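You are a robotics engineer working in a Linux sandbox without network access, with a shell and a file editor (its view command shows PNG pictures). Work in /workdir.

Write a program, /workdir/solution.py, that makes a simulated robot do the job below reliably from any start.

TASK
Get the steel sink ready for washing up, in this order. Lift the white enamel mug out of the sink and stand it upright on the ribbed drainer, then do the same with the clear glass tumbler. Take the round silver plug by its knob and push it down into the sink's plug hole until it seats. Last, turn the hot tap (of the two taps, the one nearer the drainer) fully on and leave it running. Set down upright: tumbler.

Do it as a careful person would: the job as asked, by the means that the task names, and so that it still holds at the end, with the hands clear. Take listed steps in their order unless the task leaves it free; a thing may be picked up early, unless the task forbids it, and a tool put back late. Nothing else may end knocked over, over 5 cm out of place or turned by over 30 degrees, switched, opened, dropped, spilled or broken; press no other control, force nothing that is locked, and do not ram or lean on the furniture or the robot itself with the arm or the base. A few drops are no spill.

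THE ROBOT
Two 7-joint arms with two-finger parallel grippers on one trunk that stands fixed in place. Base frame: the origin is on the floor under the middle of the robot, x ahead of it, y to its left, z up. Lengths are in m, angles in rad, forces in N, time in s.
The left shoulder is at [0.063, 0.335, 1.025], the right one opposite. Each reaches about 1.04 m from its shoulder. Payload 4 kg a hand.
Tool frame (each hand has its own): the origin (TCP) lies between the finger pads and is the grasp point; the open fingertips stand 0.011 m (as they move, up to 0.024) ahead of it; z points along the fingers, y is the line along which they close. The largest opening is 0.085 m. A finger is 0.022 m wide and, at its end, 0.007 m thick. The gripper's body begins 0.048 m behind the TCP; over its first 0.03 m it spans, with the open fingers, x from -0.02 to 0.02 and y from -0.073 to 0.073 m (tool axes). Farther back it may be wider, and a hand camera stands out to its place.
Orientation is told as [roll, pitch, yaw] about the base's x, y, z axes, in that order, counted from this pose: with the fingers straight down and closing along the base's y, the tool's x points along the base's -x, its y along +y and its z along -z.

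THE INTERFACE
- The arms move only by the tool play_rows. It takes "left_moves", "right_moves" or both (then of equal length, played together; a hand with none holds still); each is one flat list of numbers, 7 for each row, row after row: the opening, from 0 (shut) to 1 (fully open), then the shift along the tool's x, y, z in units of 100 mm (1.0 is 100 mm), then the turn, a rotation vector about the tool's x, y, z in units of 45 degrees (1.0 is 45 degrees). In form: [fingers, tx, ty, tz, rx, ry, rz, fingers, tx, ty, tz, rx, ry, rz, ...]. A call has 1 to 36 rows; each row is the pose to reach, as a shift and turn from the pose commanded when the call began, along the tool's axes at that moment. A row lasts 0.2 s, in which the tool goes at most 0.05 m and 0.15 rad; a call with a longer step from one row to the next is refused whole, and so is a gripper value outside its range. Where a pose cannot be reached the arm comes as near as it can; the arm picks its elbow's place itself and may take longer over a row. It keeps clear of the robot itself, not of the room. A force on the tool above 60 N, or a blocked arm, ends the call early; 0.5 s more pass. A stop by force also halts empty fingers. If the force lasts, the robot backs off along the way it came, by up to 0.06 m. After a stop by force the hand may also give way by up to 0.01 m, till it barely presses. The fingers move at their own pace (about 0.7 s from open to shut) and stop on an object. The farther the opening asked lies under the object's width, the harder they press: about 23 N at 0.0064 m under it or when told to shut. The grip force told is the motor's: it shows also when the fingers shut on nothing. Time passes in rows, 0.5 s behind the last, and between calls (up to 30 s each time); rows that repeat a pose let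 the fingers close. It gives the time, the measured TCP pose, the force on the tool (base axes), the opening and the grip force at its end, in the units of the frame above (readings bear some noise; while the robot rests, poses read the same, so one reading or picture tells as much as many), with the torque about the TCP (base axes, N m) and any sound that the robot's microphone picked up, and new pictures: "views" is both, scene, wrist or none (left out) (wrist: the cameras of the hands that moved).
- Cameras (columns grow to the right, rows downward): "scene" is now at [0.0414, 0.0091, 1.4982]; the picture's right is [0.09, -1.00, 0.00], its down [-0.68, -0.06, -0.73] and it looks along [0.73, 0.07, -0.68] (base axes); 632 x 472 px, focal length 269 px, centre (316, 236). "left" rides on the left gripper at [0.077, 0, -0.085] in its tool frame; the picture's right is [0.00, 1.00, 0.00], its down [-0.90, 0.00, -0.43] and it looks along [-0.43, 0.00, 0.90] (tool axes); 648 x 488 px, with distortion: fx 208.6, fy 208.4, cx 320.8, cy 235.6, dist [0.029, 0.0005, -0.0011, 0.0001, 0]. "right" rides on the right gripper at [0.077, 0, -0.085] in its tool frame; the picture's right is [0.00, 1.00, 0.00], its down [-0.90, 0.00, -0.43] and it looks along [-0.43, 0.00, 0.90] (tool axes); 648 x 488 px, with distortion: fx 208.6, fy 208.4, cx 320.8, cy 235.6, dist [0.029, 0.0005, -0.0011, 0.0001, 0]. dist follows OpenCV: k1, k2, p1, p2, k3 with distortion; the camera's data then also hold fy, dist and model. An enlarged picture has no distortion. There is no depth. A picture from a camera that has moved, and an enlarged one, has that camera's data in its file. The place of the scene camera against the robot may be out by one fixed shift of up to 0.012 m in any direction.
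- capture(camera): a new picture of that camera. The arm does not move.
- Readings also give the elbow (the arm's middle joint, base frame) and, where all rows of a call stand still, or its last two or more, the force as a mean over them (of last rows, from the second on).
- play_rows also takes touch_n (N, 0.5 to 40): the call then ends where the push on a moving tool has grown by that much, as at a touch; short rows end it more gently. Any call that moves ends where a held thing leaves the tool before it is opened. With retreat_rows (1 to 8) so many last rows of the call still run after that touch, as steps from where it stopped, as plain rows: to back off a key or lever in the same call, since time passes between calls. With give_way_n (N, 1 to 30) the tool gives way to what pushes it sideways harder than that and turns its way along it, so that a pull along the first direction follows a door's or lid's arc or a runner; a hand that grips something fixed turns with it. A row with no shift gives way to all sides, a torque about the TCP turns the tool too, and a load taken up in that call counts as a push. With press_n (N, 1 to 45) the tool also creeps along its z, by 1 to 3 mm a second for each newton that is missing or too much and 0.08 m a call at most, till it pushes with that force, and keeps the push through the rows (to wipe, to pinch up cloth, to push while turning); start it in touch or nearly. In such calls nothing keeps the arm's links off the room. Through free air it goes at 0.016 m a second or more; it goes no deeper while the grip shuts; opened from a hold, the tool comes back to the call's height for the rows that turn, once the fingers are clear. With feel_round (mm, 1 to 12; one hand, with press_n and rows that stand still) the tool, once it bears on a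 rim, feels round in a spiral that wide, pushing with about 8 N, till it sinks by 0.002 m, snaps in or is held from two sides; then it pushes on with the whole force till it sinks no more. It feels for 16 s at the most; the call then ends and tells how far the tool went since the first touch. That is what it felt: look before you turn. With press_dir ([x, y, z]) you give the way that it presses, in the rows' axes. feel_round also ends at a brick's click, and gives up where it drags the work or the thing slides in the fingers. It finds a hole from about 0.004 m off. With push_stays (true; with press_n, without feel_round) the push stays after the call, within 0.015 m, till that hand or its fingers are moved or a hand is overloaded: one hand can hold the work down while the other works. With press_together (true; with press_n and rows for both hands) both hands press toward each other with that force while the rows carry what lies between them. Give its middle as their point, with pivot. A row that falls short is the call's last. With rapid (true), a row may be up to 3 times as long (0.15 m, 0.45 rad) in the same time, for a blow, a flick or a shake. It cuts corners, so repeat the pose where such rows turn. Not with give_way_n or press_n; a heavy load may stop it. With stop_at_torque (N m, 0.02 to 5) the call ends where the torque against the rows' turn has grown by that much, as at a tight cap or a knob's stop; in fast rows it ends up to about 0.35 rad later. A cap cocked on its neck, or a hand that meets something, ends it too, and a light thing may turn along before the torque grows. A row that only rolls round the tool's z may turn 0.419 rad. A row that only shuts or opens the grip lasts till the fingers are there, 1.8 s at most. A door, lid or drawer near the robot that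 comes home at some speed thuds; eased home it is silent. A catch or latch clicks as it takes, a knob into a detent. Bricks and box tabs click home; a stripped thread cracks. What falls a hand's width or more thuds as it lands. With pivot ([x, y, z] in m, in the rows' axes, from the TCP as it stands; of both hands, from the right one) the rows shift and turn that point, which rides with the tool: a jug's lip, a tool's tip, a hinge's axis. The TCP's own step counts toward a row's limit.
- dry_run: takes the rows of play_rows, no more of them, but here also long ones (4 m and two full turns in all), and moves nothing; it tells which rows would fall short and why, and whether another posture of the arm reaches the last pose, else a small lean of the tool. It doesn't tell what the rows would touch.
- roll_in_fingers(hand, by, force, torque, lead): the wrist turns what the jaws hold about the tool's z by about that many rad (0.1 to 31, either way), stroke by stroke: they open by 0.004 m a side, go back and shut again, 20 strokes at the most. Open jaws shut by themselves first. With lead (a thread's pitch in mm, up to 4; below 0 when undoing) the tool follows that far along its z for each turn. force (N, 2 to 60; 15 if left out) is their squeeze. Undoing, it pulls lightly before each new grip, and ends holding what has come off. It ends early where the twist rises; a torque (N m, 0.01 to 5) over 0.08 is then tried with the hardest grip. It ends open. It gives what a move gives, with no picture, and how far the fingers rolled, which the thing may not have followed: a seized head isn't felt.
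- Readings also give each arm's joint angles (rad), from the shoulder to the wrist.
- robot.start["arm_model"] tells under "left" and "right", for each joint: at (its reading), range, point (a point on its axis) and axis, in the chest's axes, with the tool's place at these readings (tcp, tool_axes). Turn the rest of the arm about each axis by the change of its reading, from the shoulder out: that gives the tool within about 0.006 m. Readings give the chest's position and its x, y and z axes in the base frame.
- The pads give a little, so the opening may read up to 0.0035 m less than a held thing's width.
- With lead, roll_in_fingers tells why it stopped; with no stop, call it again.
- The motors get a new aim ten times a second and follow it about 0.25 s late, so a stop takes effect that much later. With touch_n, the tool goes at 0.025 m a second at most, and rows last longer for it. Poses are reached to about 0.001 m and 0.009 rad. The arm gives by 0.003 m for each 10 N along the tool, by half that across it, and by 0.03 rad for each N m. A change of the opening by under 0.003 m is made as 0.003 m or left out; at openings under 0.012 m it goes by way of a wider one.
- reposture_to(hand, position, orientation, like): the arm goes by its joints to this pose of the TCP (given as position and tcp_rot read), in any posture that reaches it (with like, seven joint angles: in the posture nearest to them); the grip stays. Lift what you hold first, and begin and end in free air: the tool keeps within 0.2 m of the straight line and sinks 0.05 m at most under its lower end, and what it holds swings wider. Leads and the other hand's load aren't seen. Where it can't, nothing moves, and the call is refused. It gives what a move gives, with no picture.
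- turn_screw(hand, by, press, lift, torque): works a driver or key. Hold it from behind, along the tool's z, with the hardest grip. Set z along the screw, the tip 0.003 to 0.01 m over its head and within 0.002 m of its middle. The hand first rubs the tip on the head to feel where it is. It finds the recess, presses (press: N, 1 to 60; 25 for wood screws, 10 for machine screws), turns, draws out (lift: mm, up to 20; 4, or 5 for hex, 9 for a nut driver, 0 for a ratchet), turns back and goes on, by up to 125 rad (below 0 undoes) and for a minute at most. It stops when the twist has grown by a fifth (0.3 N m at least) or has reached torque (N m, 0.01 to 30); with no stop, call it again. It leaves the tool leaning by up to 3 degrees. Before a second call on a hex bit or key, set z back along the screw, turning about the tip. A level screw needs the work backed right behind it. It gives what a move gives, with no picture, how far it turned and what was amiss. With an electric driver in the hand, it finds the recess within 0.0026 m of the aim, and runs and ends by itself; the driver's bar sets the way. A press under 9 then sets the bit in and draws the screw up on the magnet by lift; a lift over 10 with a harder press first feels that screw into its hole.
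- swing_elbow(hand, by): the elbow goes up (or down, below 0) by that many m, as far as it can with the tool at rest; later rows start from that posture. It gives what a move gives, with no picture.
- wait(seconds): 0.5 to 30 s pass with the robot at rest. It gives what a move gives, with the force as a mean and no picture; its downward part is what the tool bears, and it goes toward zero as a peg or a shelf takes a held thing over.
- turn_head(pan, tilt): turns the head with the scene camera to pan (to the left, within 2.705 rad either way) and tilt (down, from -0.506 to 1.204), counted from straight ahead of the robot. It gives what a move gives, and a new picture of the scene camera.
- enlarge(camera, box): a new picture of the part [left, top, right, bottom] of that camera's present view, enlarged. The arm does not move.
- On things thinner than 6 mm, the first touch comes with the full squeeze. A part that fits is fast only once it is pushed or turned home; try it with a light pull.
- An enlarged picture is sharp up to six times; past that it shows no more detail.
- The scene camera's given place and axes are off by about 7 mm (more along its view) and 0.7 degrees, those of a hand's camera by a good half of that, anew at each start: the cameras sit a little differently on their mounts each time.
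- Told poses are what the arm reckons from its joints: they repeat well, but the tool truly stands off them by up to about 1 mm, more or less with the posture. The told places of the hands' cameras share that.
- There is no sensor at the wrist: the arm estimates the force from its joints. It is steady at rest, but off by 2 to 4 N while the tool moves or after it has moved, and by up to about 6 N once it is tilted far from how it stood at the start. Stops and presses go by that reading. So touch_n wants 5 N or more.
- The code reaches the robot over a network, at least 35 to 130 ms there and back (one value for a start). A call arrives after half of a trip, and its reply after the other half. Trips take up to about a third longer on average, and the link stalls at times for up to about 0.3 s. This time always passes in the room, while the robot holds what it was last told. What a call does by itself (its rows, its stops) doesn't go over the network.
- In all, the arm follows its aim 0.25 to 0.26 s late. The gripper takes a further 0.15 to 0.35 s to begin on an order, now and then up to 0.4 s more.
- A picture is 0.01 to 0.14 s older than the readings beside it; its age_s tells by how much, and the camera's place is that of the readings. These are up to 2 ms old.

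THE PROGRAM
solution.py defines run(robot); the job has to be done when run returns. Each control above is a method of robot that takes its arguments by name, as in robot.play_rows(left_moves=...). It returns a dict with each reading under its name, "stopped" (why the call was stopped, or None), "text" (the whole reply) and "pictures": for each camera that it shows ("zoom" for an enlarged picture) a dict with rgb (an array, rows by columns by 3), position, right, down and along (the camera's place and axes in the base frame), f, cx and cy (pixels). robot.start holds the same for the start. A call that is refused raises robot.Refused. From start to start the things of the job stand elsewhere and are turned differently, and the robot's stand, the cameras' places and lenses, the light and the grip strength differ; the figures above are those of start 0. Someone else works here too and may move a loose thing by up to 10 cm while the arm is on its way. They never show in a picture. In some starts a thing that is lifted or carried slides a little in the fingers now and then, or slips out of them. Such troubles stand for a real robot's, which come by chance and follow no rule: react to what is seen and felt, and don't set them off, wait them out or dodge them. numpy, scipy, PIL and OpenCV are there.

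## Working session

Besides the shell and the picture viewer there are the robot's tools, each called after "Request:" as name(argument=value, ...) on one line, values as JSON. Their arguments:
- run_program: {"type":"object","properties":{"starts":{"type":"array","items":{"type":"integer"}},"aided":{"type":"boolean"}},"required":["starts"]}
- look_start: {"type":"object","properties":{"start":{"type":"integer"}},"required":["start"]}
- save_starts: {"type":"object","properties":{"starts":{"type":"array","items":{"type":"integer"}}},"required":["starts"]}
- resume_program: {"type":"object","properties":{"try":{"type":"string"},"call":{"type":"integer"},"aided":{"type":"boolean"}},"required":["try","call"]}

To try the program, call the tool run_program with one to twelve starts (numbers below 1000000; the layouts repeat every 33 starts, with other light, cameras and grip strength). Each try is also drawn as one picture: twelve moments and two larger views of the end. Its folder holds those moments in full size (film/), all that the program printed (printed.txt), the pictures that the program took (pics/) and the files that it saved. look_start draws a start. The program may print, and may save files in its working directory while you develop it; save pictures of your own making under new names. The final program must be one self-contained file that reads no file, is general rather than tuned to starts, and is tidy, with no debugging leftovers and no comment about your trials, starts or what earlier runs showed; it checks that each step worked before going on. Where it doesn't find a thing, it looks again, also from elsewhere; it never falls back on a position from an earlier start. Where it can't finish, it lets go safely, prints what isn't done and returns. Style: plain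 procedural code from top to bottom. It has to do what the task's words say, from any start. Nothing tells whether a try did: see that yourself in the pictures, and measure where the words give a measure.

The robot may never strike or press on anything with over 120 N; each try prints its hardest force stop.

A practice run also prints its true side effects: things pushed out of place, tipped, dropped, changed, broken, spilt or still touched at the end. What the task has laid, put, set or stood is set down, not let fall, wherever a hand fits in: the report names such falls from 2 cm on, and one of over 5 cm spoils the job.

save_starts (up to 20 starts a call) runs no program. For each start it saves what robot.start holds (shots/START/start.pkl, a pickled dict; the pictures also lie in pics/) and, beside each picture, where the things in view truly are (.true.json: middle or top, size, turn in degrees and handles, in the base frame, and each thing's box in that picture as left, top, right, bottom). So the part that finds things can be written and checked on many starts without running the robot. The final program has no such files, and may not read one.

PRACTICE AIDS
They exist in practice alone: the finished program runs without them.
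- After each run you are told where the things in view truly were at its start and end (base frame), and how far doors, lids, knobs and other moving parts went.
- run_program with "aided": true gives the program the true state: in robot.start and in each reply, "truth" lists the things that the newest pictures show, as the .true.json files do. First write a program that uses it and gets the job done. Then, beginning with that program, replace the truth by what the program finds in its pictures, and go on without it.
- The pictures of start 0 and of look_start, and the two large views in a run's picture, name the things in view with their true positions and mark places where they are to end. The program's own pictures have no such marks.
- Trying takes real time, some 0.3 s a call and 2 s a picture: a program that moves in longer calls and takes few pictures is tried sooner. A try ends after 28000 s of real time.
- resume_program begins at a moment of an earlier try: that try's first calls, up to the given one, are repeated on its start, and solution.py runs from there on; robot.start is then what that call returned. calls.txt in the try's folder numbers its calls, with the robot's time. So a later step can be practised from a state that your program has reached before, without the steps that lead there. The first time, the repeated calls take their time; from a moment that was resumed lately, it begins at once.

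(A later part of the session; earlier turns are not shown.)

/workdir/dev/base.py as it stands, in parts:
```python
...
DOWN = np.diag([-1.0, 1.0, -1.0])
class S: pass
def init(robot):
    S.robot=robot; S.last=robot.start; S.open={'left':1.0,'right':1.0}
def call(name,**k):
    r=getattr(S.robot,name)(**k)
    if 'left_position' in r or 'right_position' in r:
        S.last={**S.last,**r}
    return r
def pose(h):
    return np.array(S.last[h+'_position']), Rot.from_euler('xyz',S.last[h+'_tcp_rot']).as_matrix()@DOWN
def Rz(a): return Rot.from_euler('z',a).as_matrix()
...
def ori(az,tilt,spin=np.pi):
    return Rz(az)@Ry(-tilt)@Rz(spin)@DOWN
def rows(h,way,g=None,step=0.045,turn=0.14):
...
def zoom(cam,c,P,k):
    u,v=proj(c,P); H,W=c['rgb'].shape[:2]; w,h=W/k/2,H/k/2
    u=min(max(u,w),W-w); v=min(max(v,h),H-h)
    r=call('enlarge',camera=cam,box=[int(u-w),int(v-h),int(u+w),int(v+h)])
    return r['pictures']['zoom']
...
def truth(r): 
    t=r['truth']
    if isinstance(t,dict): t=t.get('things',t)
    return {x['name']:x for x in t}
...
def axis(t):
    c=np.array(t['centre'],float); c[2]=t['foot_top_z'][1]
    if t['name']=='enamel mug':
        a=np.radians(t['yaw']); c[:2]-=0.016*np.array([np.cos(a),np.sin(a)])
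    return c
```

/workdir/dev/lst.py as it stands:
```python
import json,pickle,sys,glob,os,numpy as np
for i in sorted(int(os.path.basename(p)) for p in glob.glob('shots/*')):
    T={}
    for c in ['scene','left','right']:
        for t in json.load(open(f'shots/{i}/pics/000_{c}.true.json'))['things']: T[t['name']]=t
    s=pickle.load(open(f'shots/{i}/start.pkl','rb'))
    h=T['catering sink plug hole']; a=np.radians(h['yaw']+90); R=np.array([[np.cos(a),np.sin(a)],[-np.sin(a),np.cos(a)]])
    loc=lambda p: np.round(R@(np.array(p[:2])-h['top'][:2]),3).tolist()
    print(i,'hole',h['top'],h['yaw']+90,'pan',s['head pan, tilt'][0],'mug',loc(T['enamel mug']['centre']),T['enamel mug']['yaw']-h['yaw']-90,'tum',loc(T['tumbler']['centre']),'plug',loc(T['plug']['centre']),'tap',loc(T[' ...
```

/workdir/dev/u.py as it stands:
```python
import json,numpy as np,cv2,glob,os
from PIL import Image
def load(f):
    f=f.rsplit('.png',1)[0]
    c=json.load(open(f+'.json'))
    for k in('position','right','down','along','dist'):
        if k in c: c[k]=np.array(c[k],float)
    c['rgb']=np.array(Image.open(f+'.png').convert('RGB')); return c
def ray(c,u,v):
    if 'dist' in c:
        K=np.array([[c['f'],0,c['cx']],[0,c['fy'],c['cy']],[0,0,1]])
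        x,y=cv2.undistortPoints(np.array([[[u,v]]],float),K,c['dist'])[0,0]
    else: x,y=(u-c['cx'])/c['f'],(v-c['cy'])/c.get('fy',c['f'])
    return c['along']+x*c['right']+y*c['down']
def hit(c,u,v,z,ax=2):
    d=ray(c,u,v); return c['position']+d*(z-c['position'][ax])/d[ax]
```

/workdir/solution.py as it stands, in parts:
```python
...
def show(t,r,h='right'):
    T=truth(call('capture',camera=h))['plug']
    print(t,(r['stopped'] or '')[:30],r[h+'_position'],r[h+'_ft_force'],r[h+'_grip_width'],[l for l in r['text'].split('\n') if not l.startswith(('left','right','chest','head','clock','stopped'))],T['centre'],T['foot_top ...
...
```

Request:
resume_program(try="008_start13", call=14, aided=true)

```text
start 13: the program ran to its end; ended at 48 s after 18 calls; force stops 0; side effects: sink drain1 plug is still touched; picture: runs/011_start13/film.png
truly, at the start (base frame, m): enamel mug middle [0.716, -0.101, 0.657], turned 164.0 degrees; catering sink drainer top [0.725, 0.295, 0.895], turned -90.0 degrees; tumbler middle [0.704, -0.48, 0.663], turned 89.0 degrees; plug middle [0.511, 0.097, 0.908], turned 175.0 degrees; catering sink plug hole top [0.73, -0.278, 0.617], turned -90.0 degrees; hot tap head middle [0.99, -0.188, 1.073], turned to 0.0 degrees (shut 0.0, open 85.0)
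truly, at the end (base frame, m): enamel mug middle [0.716, -0.101, 0.657], turned 164.0 degrees; catering sink drainer top [0.725, 0.295, 0.895], turned -90.0 degrees; tumbler middle [0.704, -0.48, 0.663], turned 89.0 degrees; plug middle [0.727, -0.279, 0.641], turned 152.0 degrees; catering sink plug hole top [0.73, -0.278, 0.617], turned -90.0 degrees; hot tap head middle [0.99, -0.188, 1.073], turned to 0.0 degrees (shut 0.0, open 85.0)
truly, parts that move: hot tap head turns from 0 (shut) to 85 (open) degrees: 0 at the start, 0 to 0 on the way, 0 at the end
down stopped in row 15 (right hand) [0.7292, -0.2782, 0.6536] [-0.9, 0.7, 1.0] 0.02 [] [0.73, -0.278, 0.631] [0.617, 0.644]
press  [0.7316, -0.2777, 0.6474] [-21.6, -2.4, 45.5] 0.02 [] [0.73, -0.278, 0.63] [0.617, 0.644]
wait  [0.7316, -0.2777, 0.6474] [-21.1, -2.4, 45.7] 0.02 [] [0.73, -0.278, 0.63] [0.617, 0.644]
up  [0.7315, -0.2778, 0.6475] [1.5, -0.2, 4.1] 0.02 [] [0.73, -0.278, 0.63] [0.617, 0.644]
pull  [0.7302, -0.2773, 0.6473] [0.9, 0.4, 2.5] 0.02 [] [0.728, -0.278, 0.63] [0.617, 0.644]
pull  [0.7285, -0.278, 0.6486] [-0.9, 0.3, -1.4] 0.02 [] [0.727, -0.279, 0.632] [0.618, 0.645]
pull  [0.7291, -0.2779, 0.6523] [0.2, 0.3, -0.6] 0.02 [] [0.727, -0.278, 0.635] [0.622, 0.649]
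pull  [0.7292, -0.2781, 0.6554] [-0.9, 1.1, -2.1] 0.02 [] [0.727, -0.279, 0.639] [0.625, 0.652]
pull  [0.7292, -0.2781, 0.6586] [-0.4, 0.1, -1.4] 0.02 [] [0.727, -0.279, 0.641] [0.628, 0.655]
```

```bash
cd /workdir
cat dev/base.py > solution.py; cat >> solution.py <<'E'
import json
def mv(h,way,g=None): call('play_rows',**{h+'_moves':rows(h,way,g)})
def cam(h):
    c=S.robot.start['pictures'][h]; s=S.robot.start
    p0=np.array(s[h+'_position']); R0=Rot.from_euler('xyz',s[h+'_tcp_rot']).as_matrix()@DOWN
    p,R=pose(h); M=R@R0.T
    return {**c,'position':p+M@(c['position']-p0),**{k:M@c[k] for k in('right','down','along')}}
D={}
def shot(tag,h,P,k):
    c=cam(h) if h!='scene' else S.sc
    z=zoom(h,c,P,k); z['truth']=truth(S.last) if 'truth' in S.last else None
    if h!='scene': z['tcp']=pose(h); z['hand']=h
    D[tag]=z
def run(robot):
    init(robot)
    T=truth(robot.start); D['T']=T
    print(robot.start['left_joint angles'],robot.start['right_joint angles'])
    for h,s in(('left',1),('right',-1)):
        j=robot.start[h+'_joint angles'][6]
        mv(h,[([0.39,0.45*s,1.22],ori(0.35*s,0,np.pi-s*np.sign(j)*1.6))])
        mv(h,[([0.15,0.68*s,1.22],ori(1.3*s,0.2))])
    r=call('capture',camera='scene'); S.sc=D['scene']=r['pictures']['scene']
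    H=np.array(T['catering sink plug hole']['top']); a=np.radians(T['catering sink plug hole']['yaw']+90)
    W=lambda x,y,z: np.array([H[0],H[1],0])+Rz(a)@[x,y,z]
    shot('taps','scene',W(.26,0,1.07),5)
    def arm(P): return 'left' if P[1]>0 else 'right'
    def az(h,P): return np.arctan2(P[1]-(0.335 if h=='left' else -0.335),P[0]-.063)
    P=W(-.06,-.06,1.06); h=arm(P); s=1 if h=='left' else -1
    mv(h,[(P,ori(a,0.44))]); shot('bowl0',h,W(-.03,0,.7),1.7)
    shot('fing0',h,pose(h)[0],3)
    mv(h,[(W(-.1,.08,1.06),ori(a,0.44))]); shot('bowl1',h,W(-.03,0,.7),1.7)
    shot('fing1',h,pose(h)[0],3)
    for n in ('enamel mug','tumbler','hole'):
        C=axis(T[n]) if n!='hole' else H
        L=Rz(-a)@(C-H); P=W(np.clip(L[0]-.04,-.12,0),np.clip(L[1],-.17,.17),.87)
        mv(h,[(P,ori(a,0.35))]); shot(n,h,C,3)
    mv(h,[(W(-.1,0,1.1),ori(a,0.44))])
    mv(h,[(W(.14,.09,1.12),ori(a,1.15))],0); shot('tap',h,W(.26,.09,1.076),3)
    mv(h,[([0.5,0.4*s,1.2],ori(0,0.4))],1); mv(h,[([0.15,0.68*s,1.22],ori(1.3*s,0.2))])
    P=W(-.14,.55,1.15); h=arm(P)
    mv(h,[(P,ori(a,0.55))]); shot('drainer',h,W(-.03,.57,.9),1.25)
    shot('fing2',h,pose(h)[0],3)
    C=np.array(T['plug']['centre'])
    mv(h,[(C+[0,0,.15],ori(az(h,C),0.2))]); shot('plug',h,C,3)
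    pickle.dump(D,open('data.pkl','wb'))
E
```

```text
(no output)
```

Request:
run_program(starts=[1,3,8,11,12,14,16,17,18,24,29,31], aided=true)

```text
start 1: the program ran to its end; ended at 44 s after 28 calls; force stops 0; side effects: none; picture: runs/012_start1/film.png
truly, at the start (base frame, m): enamel mug middle [0.843, -0.109, 0.657], turned -120.0 degrees; catering sink drainer top [0.725, 0.345, 0.895], turned -90.0 degrees; tumbler middle [0.671, -0.107, 0.663], turned 177.0 degrees; plug middle [0.536, 0.131, 0.908], turned 58.0 degrees; catering sink plug hole top [0.73, -0.228, 0.617], turned -90.0 degrees; hot tap head middle [0.99, -0.138, 1.073], turned to 0.0 degrees (shut 0.0, open 85.0)
truly, at the end (base frame, m): enamel mug middle [0.843, -0.109, 0.657], turned -120.0 degrees; catering sink drainer top [0.725, 0.345, 0.895], turned -90.0 degrees; tumbler middle [0.671, -0.107, 0.663], turned 177.0 degrees; plug middle [0.536, 0.131, 0.908], turned 58.0 degrees; catering sink plug hole top [0.73, -0.228, 0.617], turned -90.0 degrees; hot tap head middle [0.99, -0.138, 1.073], turned to 0.0 degrees (shut 0.0, open 85.0)
truly, parts that move: hot tap head turns from 0 (shut) to 85 (open) degrees: 0 at the start, 0 to 0 on the way, 0 at the end; cold tap head turns from 0 (shut) to 85 (open) degrees: 0 at the start, 0 to 0 on the way, 0 at the end
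[0.752, -0.016, 0.264, 1.333, 0.003, 1.822, 2.653] [0.529, 0.126, -0.082, 1.182, 0.01, 1.834, 2.532]

start 3: the program ran to its end; ended at 49 s after 28 calls; force stops 0; side effects: none; picture: runs/012_start3/film.png
truly, at the start (base frame, m): enamel mug middle [0.797, -0.01, 0.657], turned 140.0 degrees; catering sink drainer top [0.725, 0.445, 0.895], turned -90.0 degrees; tumbler middle [0.862, -0.363, 0.663], turned 53.0 degrees; plug middle [0.72, 0.374, 0.908], turned -137.0 degrees; catering sink plug hole top [0.73, -0.128, 0.617], turned -90.0 degrees; hot tap head middle [0.99, -0.038, 1.073], turned to 0.0 degrees (shut 0.0, open 85.0)
truly, at the end (base frame, m): enamel mug middle [0.797, -0.01, 0.657], turned 140.0 degrees; catering sink drainer top [0.725, 0.445, 0.895], turned -90.0 degrees; tumbler middle [0.862, -0.363, 0.663], turned 53.0 degrees; plug middle [0.72, 0.374, 0.908], turned -137.0 degrees; catering sink plug hole top [0.73, -0.128, 0.617], turned -90.0 degrees; hot tap head middle [0.99, -0.038, 1.073], turned to 0.0 degrees (shut 0.0, open 85.0)
truly, parts that move: hot tap head turns from 0 (shut) to 85 (open) degrees: 0 at the start, 0 to 0 on the way, 0 at the end; cold tap head turns from 0 (shut) to 85 (open) degrees: 0 at the start, 0 to 0 on the way, 0 at the end
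[0.911, -0.028, 0.436, 1.229, 0.014, 1.939, 2.672] [0.604, 0.168, -0.035, 1.133, 0.005, 1.841, 2.505]

start 8: the program ran to its end; ended at 44 s after 28 calls; force stops 0; side effects: none; picture: runs/012_start8/film.png
truly, at the start (base frame, m): enamel mug middle [0.773, -0.062, 0.657], turned 47.0 degrees; catering sink drainer top [0.725, 0.445, 0.895], turned -90.0 degrees; tumbler middle [0.532, -0.336, 0.663], turned -114.0 degrees; plug middle [0.501, 0.411, 0.908], turned 132.0 degrees; catering sink plug hole top [0.73, -0.128, 0.617], turned -90.0 degrees; hot tap head middle [0.99, -0.038, 1.073], turned to 0.0 degrees (shut 0.0, open 85.0)
truly, at the end (base frame, m): enamel mug middle [0.773, -0.062, 0.657], turned 47.0 degrees; catering sink drainer top [0.725, 0.445, 0.895], turned -90.0 degrees; tumbler middle [0.532, -0.336, 0.663], turned -114.0 degrees; plug middle [0.501, 0.411, 0.908], turned 132.0 degrees; catering sink plug hole top [0.73, -0.128, 0.617], turned -90.0 degrees; hot tap head middle [0.99, -0.038, 1.073], turned to 0.0 degrees (shut 0.0, open 85.0)
truly, parts that move: hot tap head turns from 0 (shut) to 85 (open) degrees: 0 at the start, 0 to 0 on the way, 0 at the end; cold tap head turns from 0 (shut) to 85 (open) degrees: 0 at the start, 0 to 0 on the way, 0 at the end
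[0.562, 0.023, 0.051, 1.295, -0.002, 1.824, 2.63] [0.56, 0.148, -0.07, 1.155, 0.012, 1.838, 2.513]

start 11: the program ran to its end; ended at 45 s after 28 calls; force stops 0; side effects: none; picture: runs/012_start11/film.png
truly, at the start (base frame, m): enamel mug middle [0.839, -0.216, 0.657], turned -5.0 degrees; catering sink drainer top [0.725, 0.445, 0.895], turned -90.0 degrees; tumbler middle [0.523, -0.134, 0.663], turned 78.0 degrees; plug middle [0.705, 0.39, 0.908], turned -170.0 degrees; catering sink plug hole top [0.73, -0.128, 0.617], turned -90.0 degrees; hot tap head middle [0.99, -0.038, 1.073], turned to 0.0 degrees (shut 0.0, open 85.0)
truly, at the end (base frame, m): enamel mug middle [0.839, -0.216, 0.657], turned -5.0 degrees; catering sink drainer top [0.725, 0.445, 0.895], turned -90.0 degrees; tumbler middle [0.523, -0.134, 0.663], turned 78.0 degrees; plug middle [0.705, 0.39, 0.908], turned -170.0 degrees; catering sink plug hole top [0.73, -0.128, 0.617], turned -90.0 degrees; hot tap head middle [0.99, -0.038, 1.073], turned to 0.0 degrees (shut 0.0, open 85.0)
truly, parts that move: hot tap head turns from 0 (shut) to 85 (open) degrees: 0 at the start, 0 to 0 on the way, 0 at the end; cold tap head turns from 0 (shut) to 85 (open) degrees: 0 at the start, 0 to 0 on the way, 0 at the end
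[0.553, 0.033, 0.033, 1.285, 0.0, 1.824, 2.621] [0.56, 0.15, -0.07, 1.155, 0.01, 1.838, 2.515]

start 12: the program ran to its end; ended at 39 s after 28 calls; force stops 0; side effects: none; picture: runs/012_start12/film.png
truly, at the start (base frame, m): enamel mug middle [0.686, 0.534, 0.657], turned -42.0 degrees; catering sink drainer top [0.339, 0.757, 0.895], turned -45.0 degrees; tumbler middle [0.595, 0.382, 0.663], turned -94.0 degrees; plug middle [0.267, 0.542, 0.908], turned -98.0 degrees; catering sink plug hole top [0.748, 0.355, 0.617], turned -45.0 degrees; hot tap head middle [0.868, 0.603, 1.073], turned to 0.0 degrees (shut 0.0, open 85.0)
truly, at the end (base frame, m): enamel mug middle [0.686, 0.534, 0.657], turned -42.0 degrees; catering sink drainer top [0.339, 0.757, 0.895], turned -45.0 degrees; tumbler middle [0.595, 0.382, 0.663], turned -94.0 degrees; plug middle [0.267, 0.542, 0.908], turned -98.0 degrees; catering sink plug hole top [0.748, 0.355, 0.617], turned -45.0 degrees; hot tap head middle [0.868, 0.603, 1.073], turned to 0.0 degrees (shut 0.0, open 85.0)
truly, parts that move: hot tap head turns from 0 (shut) to 85 (open) degrees: 0 at the start, 0 to 0 on the way, 0 at the end; cold tap head turns from 0 (shut) to 85 (open) degrees: 0 at the start, 0 to 0 on the way, 0 at the end
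[-1.63, -0.342, -1.002, 1.398, -0.305, 1.916, -2.59] [0.902, 0.487, 0.098, 0.667, -0.051, 1.988, 2.304]

start 14: the program ran to its end; ended at 44 s after 28 calls; force stops 0; side effects: none; picture: runs/012_start14/film.png
truly, at the start (base frame, m): enamel mug middle [0.6, -0.251, 0.657], turned -106.0 degrees; catering sink drainer top [0.725, 0.296, 0.895], turned -90.0 degrees; tumbler middle [0.88, -0.48, 0.663], turned -65.0 degrees; plug middle [0.556, 0.066, 0.908], turned 15.0 degrees; catering sink plug hole top [0.73, -0.277, 0.617], turned -90.0 degrees; hot tap head middle [0.99, -0.187, 1.073], turned to 0.0 degrees (shut 0.0, open 85.0)
truly, at the end (base frame, m): enamel mug middle [0.6, -0.251, 0.657], turned -106.0 degrees; catering sink drainer top [0.725, 0.296, 0.895], turned -90.0 degrees; tumbler middle [0.88, -0.48, 0.663], turned -65.0 degrees; plug middle [0.556, 0.066, 0.908], turned 15.0 degrees; catering sink plug hole top [0.73, -0.277, 0.617], turned -90.0 degrees; hot tap head middle [0.99, -0.187, 1.073], turned to 0.0 degrees (shut 0.0, open 85.0)
truly, parts that move: hot tap head turns from 0 (shut) to 85 (open) degrees: 0 at the start, 0 to 0 on the way, 0 at the end; cold tap head turns from 0 (shut) to 85 (open) degrees: 0 at the start, 0 to 0 on the way, 0 at the end
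[0.501, 0.148, -0.143, 1.157, 0.021, 1.838, 2.506] [1.864, -0.206, 1.112, 1.384, 0.192, 1.845, 2.433]

start 16: the program ran to its end; ended at 48 s after 28 calls; force stops 0; side effects: none; picture: runs/012_start16/film.png
truly, at the start (base frame, m): enamel mug middle [0.656, -0.046, 0.657], turned 174.0 degrees; catering sink drainer top [0.725, 0.345, 0.895], turned -90.0 degrees; tumbler middle [0.575, -0.406, 0.663], turned -96.0 degrees; plug middle [0.497, 0.378, 0.908], turned -98.0 degrees; catering sink plug hole top [0.73, -0.228, 0.617], turned -90.0 degrees; hot tap head middle [0.99, -0.138, 1.073], turned to 0.0 degrees (shut 0.0, open 85.0)
truly, at the end (base frame, m): enamel mug middle [0.656, -0.046, 0.657], turned 174.0 degrees; catering sink drainer top [0.725, 0.345, 0.895], turned -90.0 degrees; tumbler middle [0.575, -0.406, 0.663], turned -96.0 degrees; plug middle [0.497, 0.378, 0.908], turned -98.0 degrees; catering sink plug hole top [0.73, -0.228, 0.617], turned -90.0 degrees; hot tap head middle [0.99, -0.138, 1.073], turned to 0.0 degrees (shut 0.0, open 85.0)
truly, parts that move: hot tap head turns from 0 (shut) to 85 (open) degrees: 0 at the start, 0 to 0 on the way, 0 at the end; cold tap head turns from 0 (shut) to 85 (open) degrees: 0 at the start, 0 to 0 on the way, 0 at the end
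[0.51, 0.033, -0.012, 1.285, 0.0, 1.824, 2.62] [0.602, 0.164, -0.033, 1.136, 0.005, 1.841, 2.508]

start 17: the program ran to its end; ended at 43 s after 28 calls; force stops 0; side effects: none; picture: runs/012_start17/film.png
truly, at the start (base frame, m): enamel mug middle [0.638, -0.034, 0.657], turned -83.0 degrees; catering sink drainer top [0.725, 0.345, 0.895], turned -90.0 degrees; tumbler middle [0.779, -0.226, 0.663], turned 100.0 degrees; plug middle [0.67, 0.198, 0.908], turned -142.0 degrees; catering sink plug hole top [0.73, -0.228, 0.617], turned -90.0 degrees; hot tap head middle [0.99, -0.138, 1.073], turned to 0.0 degrees (shut 0.0, open 85.0)
truly, at the end (base frame, m): enamel mug middle [0.638, -0.034, 0.657], turned -83.0 degrees; catering sink drainer top [0.725, 0.345, 0.895], turned -90.0 degrees; tumbler middle [0.779, -0.226, 0.663], turned 100.0 degrees; plug middle [0.67, 0.198, 0.908], turned -142.0 degrees; catering sink plug hole top [0.73, -0.228, 0.617], turned -90.0 degrees; hot tap head middle [0.99, -0.138, 1.073], turned to 0.0 degrees (shut 0.0, open 85.0)
truly, parts that move: hot tap head turns from 0 (shut) to 85 (open) degrees: 0 at the start, 0 to 0 on the way, 0 at the end; cold tap head turns from 0 (shut) to 85 (open) degrees: 0 at the start, 0 to 0 on the way, 0 at the end
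[0.518, 0.106, -0.051, 1.093, 0.005, 1.941, 2.576] [0.545, 0.122, -0.044, 1.115, 0.005, 1.904, 2.555]

start 18: the program ran to its end; ended at 45 s after 28 calls; force stops 0; side effects: none; picture: runs/012_start18/film.png
truly, at the start (base frame, m): enamel mug middle [0.559, -0.326, 0.657], turned -98.0 degrees; catering sink drainer top [0.725, 0.345, 0.895], turned -90.0 degrees; tumbler middle [0.665, -0.283, 0.663], turned 84.0 degrees; plug middle [0.663, 0.184, 0.908], turned -113.0 degrees; catering sink plug hole top [0.73, -0.228, 0.617], turned -90.0 degrees; hot tap head middle [0.99, -0.138, 1.073], turned to 0.0 degrees (shut 0.0, open 85.0)
truly, at the end (base frame, m): enamel mug middle [0.559, -0.326, 0.657], turned -98.0 degrees; catering sink drainer top [0.725, 0.345, 0.895], turned -90.0 degrees; tumbler middle [0.665, -0.283, 0.663], turned 84.0 degrees; plug middle [0.663, 0.184, 0.908], turned -113.0 degrees; catering sink plug hole top [0.73, -0.228, 0.617], turned -90.0 degrees; hot tap head middle [0.99, -0.138, 1.073], turned to 0.0 degrees (shut 0.0, open 85.0)
truly, parts that move: hot tap head turns from 0 (shut) to 85 (open) degrees: 0 at the start, 0 to 0 on the way, 0 at the end; cold tap head turns from 0 (shut) to 85 (open) degrees: 0 at the start, 0 to 0 on the way, 0 at the end
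[0.611, 0.192, -0.031, 1.023, 0.007, 1.929, 2.501] [0.504, 0.07, -0.052, 1.246, 0.003, 1.827, 2.585]

start 24: the program ran to its end; ended at 45 s after 28 calls; force stops 0; side effects: none; picture: runs/012_start24/film.png
truly, at the start (base frame, m): enamel mug middle [0.829, -0.168, 0.657], turned -89.0 degrees; catering sink drainer top [0.725, 0.345, 0.895], turned -90.0 degrees; tumbler middle [0.511, -0.42, 0.663], turned 166.0 degrees; plug middle [0.759, 0.301, 0.908], turned 145.0 degrees; catering sink plug hole top [0.73, -0.228, 0.617], turned -90.0 degrees; hot tap head middle [0.99, -0.138, 1.073], turned to 0.0 degrees (shut 0.0, open 85.0)
truly, at the end (base frame, m): enamel mug middle [0.829, -0.168, 0.657], turned -89.0 degrees; catering sink drainer top [0.725, 0.345, 0.895], turned -90.0 degrees; plug middle [0.759, 0.301, 0.908], turned 145.0 degrees; catering sink plug hole top [0.73, -0.228, 0.617], turned -90.0 degrees; hot tap head middle [0.99, -0.138, 1.073], turned to 0.0 degrees (shut 0.0, open 85.0)
truly, parts that move: hot tap head turns from 0 (shut) to 85 (open) degrees: 0 at the start, 0 to 0 on the way, 0 at the end; glasswasher start button slides from 0 (shut) to 2 (open) mm: -0 at the start, -0 to -0 on the way, -0 at the end; cold tap head turns from 0 (shut) to 85 (open) degrees: 0 at the start, 0 to 0 on the way, 0 at the end
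[1.534, -0.161, 0.897, 1.405, 0.129, 1.834, 2.531] [0.562, 0.18, -0.101, 1.121, 0.019, 1.843, 2.485]

start 29: the program ran to its end; ended at 42 s after 28 calls; force stops 0; side effects: none; picture: runs/012_start29/film.png
truly, at the start (base frame, m): enamel mug middle [0.522, -0.13, 0.657], turned 76.0 degrees; catering sink drainer top [0.725, 0.345, 0.895], turned -90.0 degrees; tumbler middle [0.678, -0.261, 0.663], turned 23.0 degrees; plug middle [0.681, 0.181, 0.908], turned 139.0 degrees; catering sink plug hole top [0.73, -0.228, 0.617], turned -90.0 degrees; hot tap head middle [0.99, -0.138, 1.073], turned to 0.0 degrees (shut 0.0, open 85.0)
truly, at the end (base frame, m): catering sink drainer top [0.725, 0.345, 0.895], turned -90.0 degrees; tumbler middle [0.678, -0.261, 0.663], turned 23.0 degrees; plug middle [0.681, 0.181, 0.908], turned 139.0 degrees; catering sink plug hole top [0.73, -0.228, 0.617], turned -90.0 degrees; hot tap head middle [0.99, -0.138, 1.073], turned to 0.0 degrees (shut 0.0, open 85.0)
truly, parts that move: hot tap head turns from 0 (shut) to 85 (open) degrees: 0 at the start, 0 to 0 on the way, 0 at the end; cold tap head turns from 0 (shut) to 85 (open) degrees: 0 at the start, 0 to 0 on the way, 0 at the end
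[1.051, -0.113, 0.534, 1.41, 0.059, 1.829, 2.637] [0.525, 0.115, -0.077, 1.196, 0.009, 1.831, 2.543]

start 31: the program ran to its end; ended at 43 s after 28 calls; force stops 0; side effects: none; picture: runs/012_start31/film.png
truly, at the start (base frame, m): enamel mug middle [0.611, -0.462, 0.657], turned 42.0 degrees; tumbler middle [0.298, -0.555, 0.663], turned 96.0 degrees; plug middle [0.875, -0.054, 0.908], turned -80.0 degrees; catering sink plug hole top [0.568, -0.535, 0.617], turned -135.0 degrees; hot tap head middle [0.815, -0.656, 1.073], turned to 0.0 degrees (shut 0.0, open 85.0)
truly, at the end (base frame, m): enamel mug middle [0.611, -0.462, 0.657], turned 42.0 degrees; catering sink drainer top [0.969, -0.127, 0.895], turned -135.0 degrees; tumbler middle [0.298, -0.555, 0.663], turned 96.0 degrees; plug middle [0.875, -0.054, 0.908], turned -80.0 degrees; catering sink plug hole top [0.568, -0.535, 0.617], turned -135.0 degrees; hot tap head middle [0.815, -0.656, 1.073], turned to 0.0 degrees (shut 0.0, open 85.0)
truly, parts that move: hot tap head turns from 0 (shut) to 85 (open) degrees: 0 at the start, 0 to 0 on the way, 0 at the end; cold tap head turns from 0 (shut) to 85 (open) degrees: 0 at the start, 0 to 0 on the way, 0 at the end
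[0.894, 0.532, 0.017, 0.588, -0.014, 2.021, 2.255] [-0.36, -0.038, 0.007, 1.358, 0.002, 1.824, -2.775]
```

```bash
cd /workdir; cat >> dev/u.py <<'E'
import pickle
def data():
    return {int(f.split('start')[1].split('/')[0]):pickle.load(open(f,'rb')) for f in sorted(glob.glob('/workdir/runs/012_start*/data.pkl'),key=lambda f:int(f.split('start')[1].split('/')[0]))}
def mont(ims,n,sc,out='/workdir/view/a.png'):
    h=int(max(i.shape[0] for i in ims)*sc); w=int(max(i.shape[1] for i in ims)*sc)
    W=np.zeros((h*((len(ims)+n-1)//n),w*n,3),np.uint8)
    for k,im in enumerate(ims):
        if im.ndim==2: im=np.dstack([im]*3)
        im=cv2.resize(np.clip(im,0,255).astype(np.uint8),(int(im.shape[1]*sc),int(im.shape[0]*sc)),interpolation=cv2.INTER_AREA)
        W[h*(k//n):h*(k//n)+im.shape[0],w*(k%n):w*(k%n)+im.shape[1]]=im
    Image.fromarray(W).save(out)
def taxis(t):
    c=np.array(t['centre'],float); c[2]=t['foot_top_z'][0]
    if t['name']=='enamel mug':
        a=np.radians(t['yaw']); c[:2]-=0.016*np.array([np.cos(a),np.sin(a)])
    return c
np.set_printoptions(precision=4,suppress=True,linewidth=200)
E
ls runs/012_start1; cd dev; python3 -c "
from u import *
D=data()
mont([D[s][k]['rgb'] for s in (12,16,24,31) for k in ('scene','bowl0','fing0','fing2','tumbler','drainer')],6,0.42)
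"
```

```text
calls.txt
data.pkl
film
film.png
pics
printed.txt
solution.py
```

View /workdir/view/a.png

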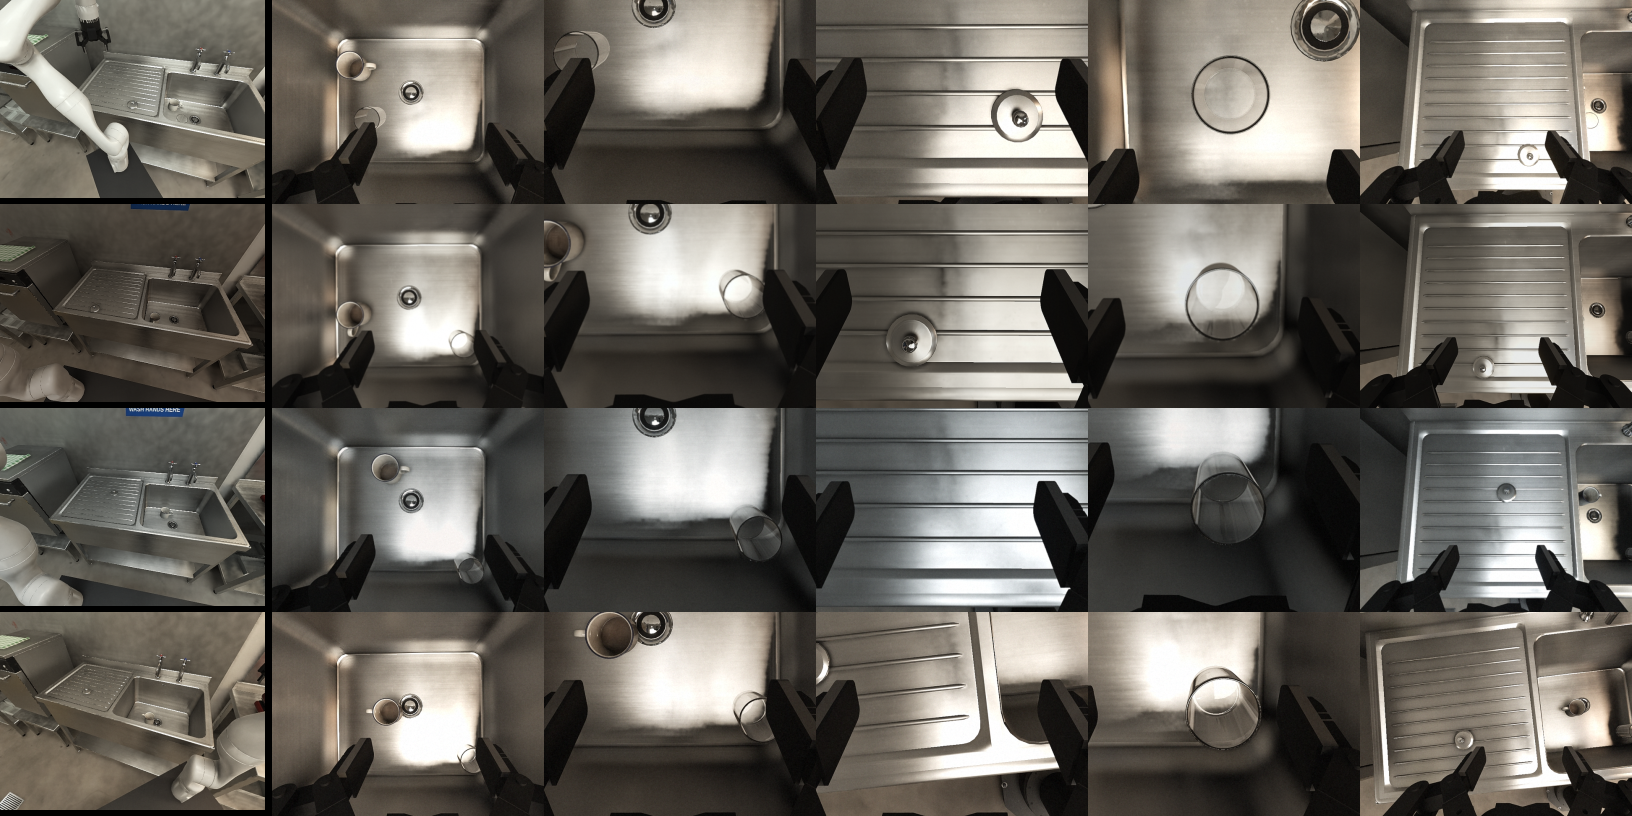

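```bash
cd /workdir; mkdir -p src; cat > src/0_head.py <<'E'
"""Get a steel sink ready for washing up.

The mug and then the tumbler go from the bowl to the drainer, the plug is pushed into
the plug hole, and the hot tap is turned fully on.

A hand's pose is the array [x, y, z, yaw, lean, roll]: the TCP in the base frame, the
bearing on which the hand camera stands out, how far the fingers lean from straight down
toward that bearing, and their roll to the side.
The sink's own frame lies under the plug hole, with x toward the taps and y toward the drainer.
"""
import itertools
from types import SimpleNamespace

import cv2
import numpy as np
from scipy.ndimage import map_coordinates
from scipy.optimize import minimize
from scipy.spatial.transform import Rotation

# The shape of the sink unit, in its own frame. Areas are (x from, x to, y from, y to).
BOWL = (-0.268, 0.213, -0.287, 0.287)
DRAINER = (-0.260, 0.250, 0.318, 0.828)
WORKTOP = (-0.300, 0.295, -0.335, 0.875)
BOWL_Z, DRAINER_Z, WORKTOP_Z = 0.617, 0.895, 0.902
TAP_X, TAP_Y, SPOKE_Z, CAP_Z = 0.26, 0.09, 1.076, 1.087

# The circles by which things are found: (radius, height over the thing's foot).
CIRCLES = {
    "mug": [(0.0425, 0.079)],
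    "tumbler": [(0.0388, 0.091)],
    "plug": [(0.0337, 0.005), (0.0102, 0.022)],
    "plug hole": [(0.0445, 0.001)],
}

E
cat > src/1_geo.py <<'E'

# ---------------------------------------------------------------- geometry

def wrap(angle):
    return (angle + np.pi) % (2 * np.pi) - np.pi


def turn_z(angle):
    return Rotation.from_euler("z", angle).as_matrix()


def bearing(angle):
    """The level unit vector(s) on that bearing."""
    return np.stack([np.cos(angle), np.sin(angle), np.zeros_like(angle)], axis=-1)


def from_sink(sink, points):
    return np.asarray(points, float) @ turn_z(sink[2]).T + [sink[0], sink[1], 0.0]


def to_sink(sink, points):
    return (np.asarray(points, float) - [sink[0], sink[1], 0.0]) @ turn_z(sink[2])


def depth_inside(area, points, corner=0.05):
    """How far points of the sink's frame lie inside an area with round corners (below 0: outside)."""
    x = np.abs(points[..., 0] - (area[0] + area[1]) / 2) - (area[1] - area[0]) / 2 + corner
    y = np.abs(points[..., 1] - (area[2] + area[3]) / 2) - (area[3] - area[2]) / 2 + corner
    return corner - np.hypot(np.maximum(x, 0), np.maximum(y, 0)) - np.minimum(np.maximum(x, y), 0)


def level_distance(a, b):
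    return np.linalg.norm(np.asarray(a)[..., :2] - np.asarray(b)[..., :2], axis=-1)


def grid(*axes):
    return np.array(list(itertools.product(*axes)), float)

E
cat > src/2_vis.py <<'E'

# ---------------------------------------------------------------- reading pictures

def project(picture, points):
    """Pixel columns and rows of base-frame points in a picture without distortion."""
    offset = np.asarray(points, float) - picture["position"]
    depth = np.maximum(offset @ picture["along"], 1e-4)
    return (picture["cx"] + picture["f"] * (offset @ picture["right"]) / depth,
            picture["cy"] + picture["f"] * (offset @ picture["down"]) / depth)


def pixel_at_height(picture, column, row, z):
    ray = (picture["along"] + picture["right"] * (column - picture["cx"]) / picture["f"]
           + picture["down"] * (row - picture["cy"]) / picture["f"])
    return picture["position"] + ray * (z - picture["position"][2]) / ray[2]


def brightness(picture, blur=0.7):
    """Log brightness, in which an edge counts the same in shade as in glare."""
    grey = picture["rgb"].astype(np.float32).mean(axis=2)
    return np.log(cv2.GaussianBlur(grey, (0, 0), blur) + 25.0)


def sample(image, picture, points):
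    columns, rows = project(picture, points)
    return map_coordinates(image, [rows, columns], order=1, mode="nearest")


def top_view(image, picture, middle, half, cell):
    """The image as seen straight from above on the level plane through middle (rows: x, columns: y)."""
    ticks = np.arange(-round(half / cell), round(half / cell) + 1) * cell
    x, y = np.meshgrid(middle[0] + ticks, middle[1] + ticks, indexing="ij")
    columns, rows = project(picture, np.dstack([x, y, np.full_like(x, middle[2])]))
    pixels_per_cell = cell * picture["f"] / np.linalg.norm(middle - picture["position"])
    if pixels_per_cell > 1.5:
        image = cv2.GaussianBlur(image, (0, 0), 0.45 * pixels_per_cell)
    return cv2.remap(image, columns.astype(np.float32), rows.astype(np.float32), cv2.INTER_LINEAR,
                     borderMode=cv2.BORDER_CONSTANT, borderValue=float("nan"))


def edge_field(view, faint):
    """Edge directions as (cos, sin) of the doubled angle; faint edges count nearly like strong ones."""
    along_x, along_y = (np.nan_to_num(g) for g in np.gradient(view))
    xx, yy, xy = (cv2.GaussianBlur(a, (0, 0), 0.9) for a in (along_x ** 2, along_y ** 2, along_x * along_y))
    strength = xx + yy + faint ** 2
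    return np.dstack([(xx - yy) / strength, 2 * xy / strength]).astype(np.float32)


def outline_scores(field, points, normals, cell):
    """For each cell of an edge field: how well the outline fits when laid there (1 at best)."""
    reach = int(np.abs(points[:, :2]).max() / cell) + 2
    kernel = np.zeros((2 * reach + 1, 2 * reach + 1, 2), np.float32)
    spots = points[:, :2] / cell + reach
    doubled = np.stack([np.cos(2 * normals), np.sin(2 * normals)], axis=1) / len(points)
    for corner in grid((0, 1), (0, 1)):
        cells = (np.floor(spots) + corner).astype(int)
        share = np.prod(1 - np.abs(spots - cells), axis=1)
        np.add.at(kernel, (cells[:, 0], cells[:, 1]), doubled * share[:, None])
    return sum(cv2.filter2D(field[..., k], -1, kernel[..., k], borderType=cv2.BORDER_CONSTANT) for k in (0, 1))


def peak(scores, middle, cell):
    """The best score of a map that is centred on middle, and its place."""
    best = np.array(np.unravel_index(np.argmax(scores), scores.shape))
    return scores.max(), middle + np.append((best - len(scores) // 2) * cell, 0.0)


def sink_outline():
    """Points on the edges of the sink's top and on the drainer's ribs, with their normals."""
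    points, normals = [], []
    for x0, x1, y0, y1 in (BOWL, DRAINER, WORKTOP):
        for edge, normal in ((grid((x0, x1), np.arange(y0 + 0.04, y1 - 0.04, 0.003), [0]), 0.0),
                             (grid(np.arange(x0 + 0.04, x1 - 0.04, 0.003), (y0, y1), [0]), np.pi / 2)):
            points.append(edge)
            normals.append(np.full(len(edge), normal))
    ribs = grid(np.linspace(-0.222, 0.180, 10), np.arange(0.34, 0.80, 0.015), [0])
    return np.vstack(points + [ribs]), np.concatenate(normals + [np.zeros(len(ribs))])


def match_sink(picture, middle, half, cell, yaws):
    """The best fit of the sink's outline in a picture: its score and the sink's (x, y, yaw)."""
    field = edge_field(top_view(brightness(picture, 0.5), picture, middle, half, cell), 0.02)
    points, normals = sink_outline()
    centre = points.mean(axis=0)
    fits = []
    for yaw in yaws:
        score, place = peak(outline_scores(field, (points - centre) @ turn_z(yaw).T, normals + yaw, cell),
                            middle, cell)
        fits.append((score, np.append((place - turn_z(yaw) @ centre)[:2], yaw)))
    return max(fits, key=lambda fit: fit[0])


def circle_scores(picture, name, middle, half, cell):
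    """For each spot within half of middle: how well the thing's circles show if its foot stands there."""
    image = brightness(picture)
    angles = np.linspace(0, 2 * np.pi, 360, endpoint=False)
    total = 0.0
    for radius, height in CIRCLES[name]:
        border = int(radius / cell) + 3
        view = top_view(image, picture, middle + [0, 0, height], (round(half / cell) + border) * cell, cell)
        scores = outline_scores(edge_field(view, 0.02), radius * bearing(angles), angles, cell)
        total = total + np.sqrt(radius) * scores[border:-border, border:-border]
    return total / sum(np.sqrt(radius) for radius, _ in CIRCLES[name])


def camera_shift(picture, tcp, axes, opening):
    """How far the hand camera truly sits off its given place (tool axes), from where the open fingertips show."""
    image = brightness(picture, 1.0)
    dark, light = [], []
    for side in (-1, 1):
        inner = side * opening / 2
        for start, end, outward in (([-0.009, inner, 0.011], [0.009, inner, 0.011], [0, -side, 0]),
                                    ([-0.011, inner, 0.008], [-0.011, inner, -0.020], [0, -side, 0]),
                                    ([0.011, inner + side * 0.001, 0.011], [0.011, inner + side * 0.006, 0.011],
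                                     [0.7, 0, 0.7])):
            edge = np.linspace(start, end, 12)
            dark.append(edge - 0.0004 * np.array(outward))
            light.append(edge + 0.0004 * np.array(outward))
    dark, light = np.vstack(dark), np.vstack(light)
    shift = np.zeros(3)
    for span, count in ((0.012, 35), (0.001, 11)):
        shifts = shift + grid(*[np.linspace(-span, span, count)] * 3)
        inside, outside = (sample(image, picture, tcp + (p - shifts[:, None]) @ axes.T) for p in (dark, light))
        contrast = np.tanh((outside - inside) / 0.6).mean(axis=1)
        shift = shifts[np.argmax(contrast)]
    return contrast.max(), shift

E
cat > dev/mk.sh <<'E'
cd /workdir; cat src/[0-9]_*.py > dev/sol.py
E
sh dev/mk.sh; cd dev; cat > t1.py <<'E'
from u import *
from sol import *
import time
D=data(); ims=[]; A=[]
for s,d in D.items():
    o=[]
    for k in ('fing0','fing1','fing2'):
        c=d[k]; sc,sh=camera_shift(c,*c['tcp'],0.0853); o.append('%s %.2f %s'%(c['hand'][0],sc,np.round(sh*1000,1))); c['shift']=sh
        if k!='fing0':A.append(sh)
    t=time.time()
    sc,S=match_sink(d['scene'],np.array([.6,0,.9]),1.1,0.008,np.radians(np.arange(-90,90,2)))
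    sc2,S2=match_sink(d['scene'],from_sink(S,[0,.27,WORKTOP_Z]),.75,0.004,S[2]+np.radians(np.arange(-2,2.1,.4)))
    h=d['T']['catering sink plug hole']; tr=np.array([*h['top'][:2],np.radians(h['yaw']+90)])
    print(s,*o,'| %.2f %.2f'%(sc,sc2),S2-tr,'%.1f'%(time.time()-t))
    if s in(1,14):
        c=d['scene']; v=top_view(c['rgb'],c,from_sink(S2,[0,.27,WORKTOP_Z]),.7,0.002).copy()
        for p in (from_sink(S2,sink_outline()[0][::5])-from_sink(S2,[0,.27,0])): v[int(round(p[0]/.002+350)),int(round(p[1]/.002+350))]=[255,0,0]
        ims.append(v[170:540])
print(np.mean(A,0),np.std(A,0))
pickle.dump({s:{d[k]['hand']:d[k]['shift'] for k in('fing1','fing2')} for s,d in D.items()},open('shifts.pkl','wb'))
mont(ims,2,1)
E
python3 t1.py
```

```text
1 r 0.56 [ 6.4  3.3 -9.7] r 0.66 [ 3.8  1.6 -6.7] l 0.71 [ 2.3  4.2 -5.6] | 0.75 0.72 [-0.0211 -0.0059  0.007 ] 0.9
3 r 0.49 [ 8.5  5.1 -2.6] r 0.55 [5.3 3.  1.9] l 0.62 [ 6.  -4.9 -0.9] | 0.71 0.67 [-0.0011  0.0021  0.007 ] 0.9
8 r 0.52 [ 6.6  2.8 -9.8] r 0.61 [ 1.1  1.6 -1.3] l 0.62 [ 1.6 -2.6  9. ] | 0.71 0.69 [-0.0029  0.0102  0.014 ] 0.8
11 r 0.52 [ 9.2  2.6 -9.2] r 0.64 [ 5.2 -0.4 -3.1] l 0.76 [-1.1  6.2  1.5] | 0.69 0.64 [-0.0174 -0.0061 -0.007 ] 0.8
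12 l 0.56 [  2.3   0.2 -11.5] l 0.57 [-6.4 -3.3  0.7] l 0.73 [-6.4 -3.7  1. ] | 0.62 0.63 [-0.0059  0.0006  0.0105] 0.9
14 r 0.57 [ 2.8 -2.8 -2.3] r 0.61 [ 2.6 -3.2 -2.1] l 0.81 [ 2.6  3.5 -9. ] | 0.75 0.74 [ 0.0051 -0.0128  0.014 ] 0.9
16 r 0.49 [ 6.   4.  -9.3] r 0.59 [ 4.2  3.  -6.6] l 0.73 [-4.9  2.8  1.2] | 0.70 0.63 [-0.0193 -0.018  -0.    ] 0.9
17 r 0.57 [ 4.7  1.4 -9.9] r 0.61 [ 1.4 -0.5 -5.1] l 0.73 [-2.1  4.5  4.6] | 0.69 0.66 [-0.0128  0.0103  0.0209] 0.9
18 r 0.51 [ 4.9  4.2 -6.2] r 0.53 [ 4.2  2.6 -5.1] l 0.78 [-3.  -3.2 -2.2] | 0.73 0.70 [ 0.0007  0.01   -0.    ] 0.9
24 r 0.55 [ 4.5  1.2 -6.2] r 0.55 [-1.1 -1.6  3.2] l 0.68 [ 2.3  4.  -3.2] | 0.75 0.74 [0.0028 0.0069 0.0279] 0.9
29 r 0.49 [ 2.8 -3.7  1.9] r 0.56 [ 5.  -3.9 -0.8] l 0.63 [ 9.4 -2.8 -5.3] | 0.72 0.63 [-0.0066 -0.0016  0.0279] 0.9
31 r 0.51 [ 3.8  3.3 -5.2] r 0.56 [ 2.1  2.3 -2.4] r 0.55 [ 0.7  1.9 -3.5] | 0.69 0.63 [ 0.0287 -0.0049  0.0035] 0.9
[ 0.0015  0.0005 -0.0017] [0.0039 0.0032 0.004 ]
```

View /workdir/view/a.png

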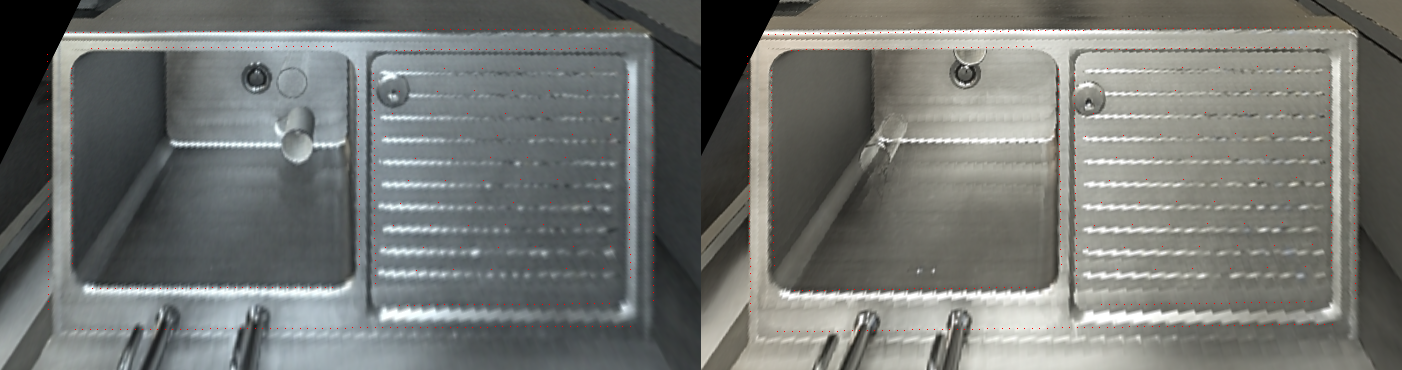

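```bash
cd /workdir/dev; cat > t2.py <<'E'
from u import *
from sol import *
D=data(); ims=[]
for s,k in ((12,'fing0'),(12,'fing2'),(14,'fing2')):
    c=D[s][k]; sc,sh=camera_shift(c,*c['tcp'],0.0853); p,R=c['tcp']
    im=cv2.resize((255*(c['rgb']/255)**0.5).astype(np.uint8),None,fx=2,fy=2,interpolation=cv2.INTER_CUBIC)
    for sd in(-1,1):
        for q in grid((-.011,.011),(sd*.04265,sd*.04965),(.011,-.026)):
            u,v=project(c,p+R@(q-sh)); cv2.circle(im,(int(2*u+1),int(2*v+1)),2,(255,0,0),-1)
    ims.append(np.hstack([im[250:750,:260],im[250:750,-260:]]))
mont(ims,3,1)
E
python3 t2.py
```

```text
(no output)
```

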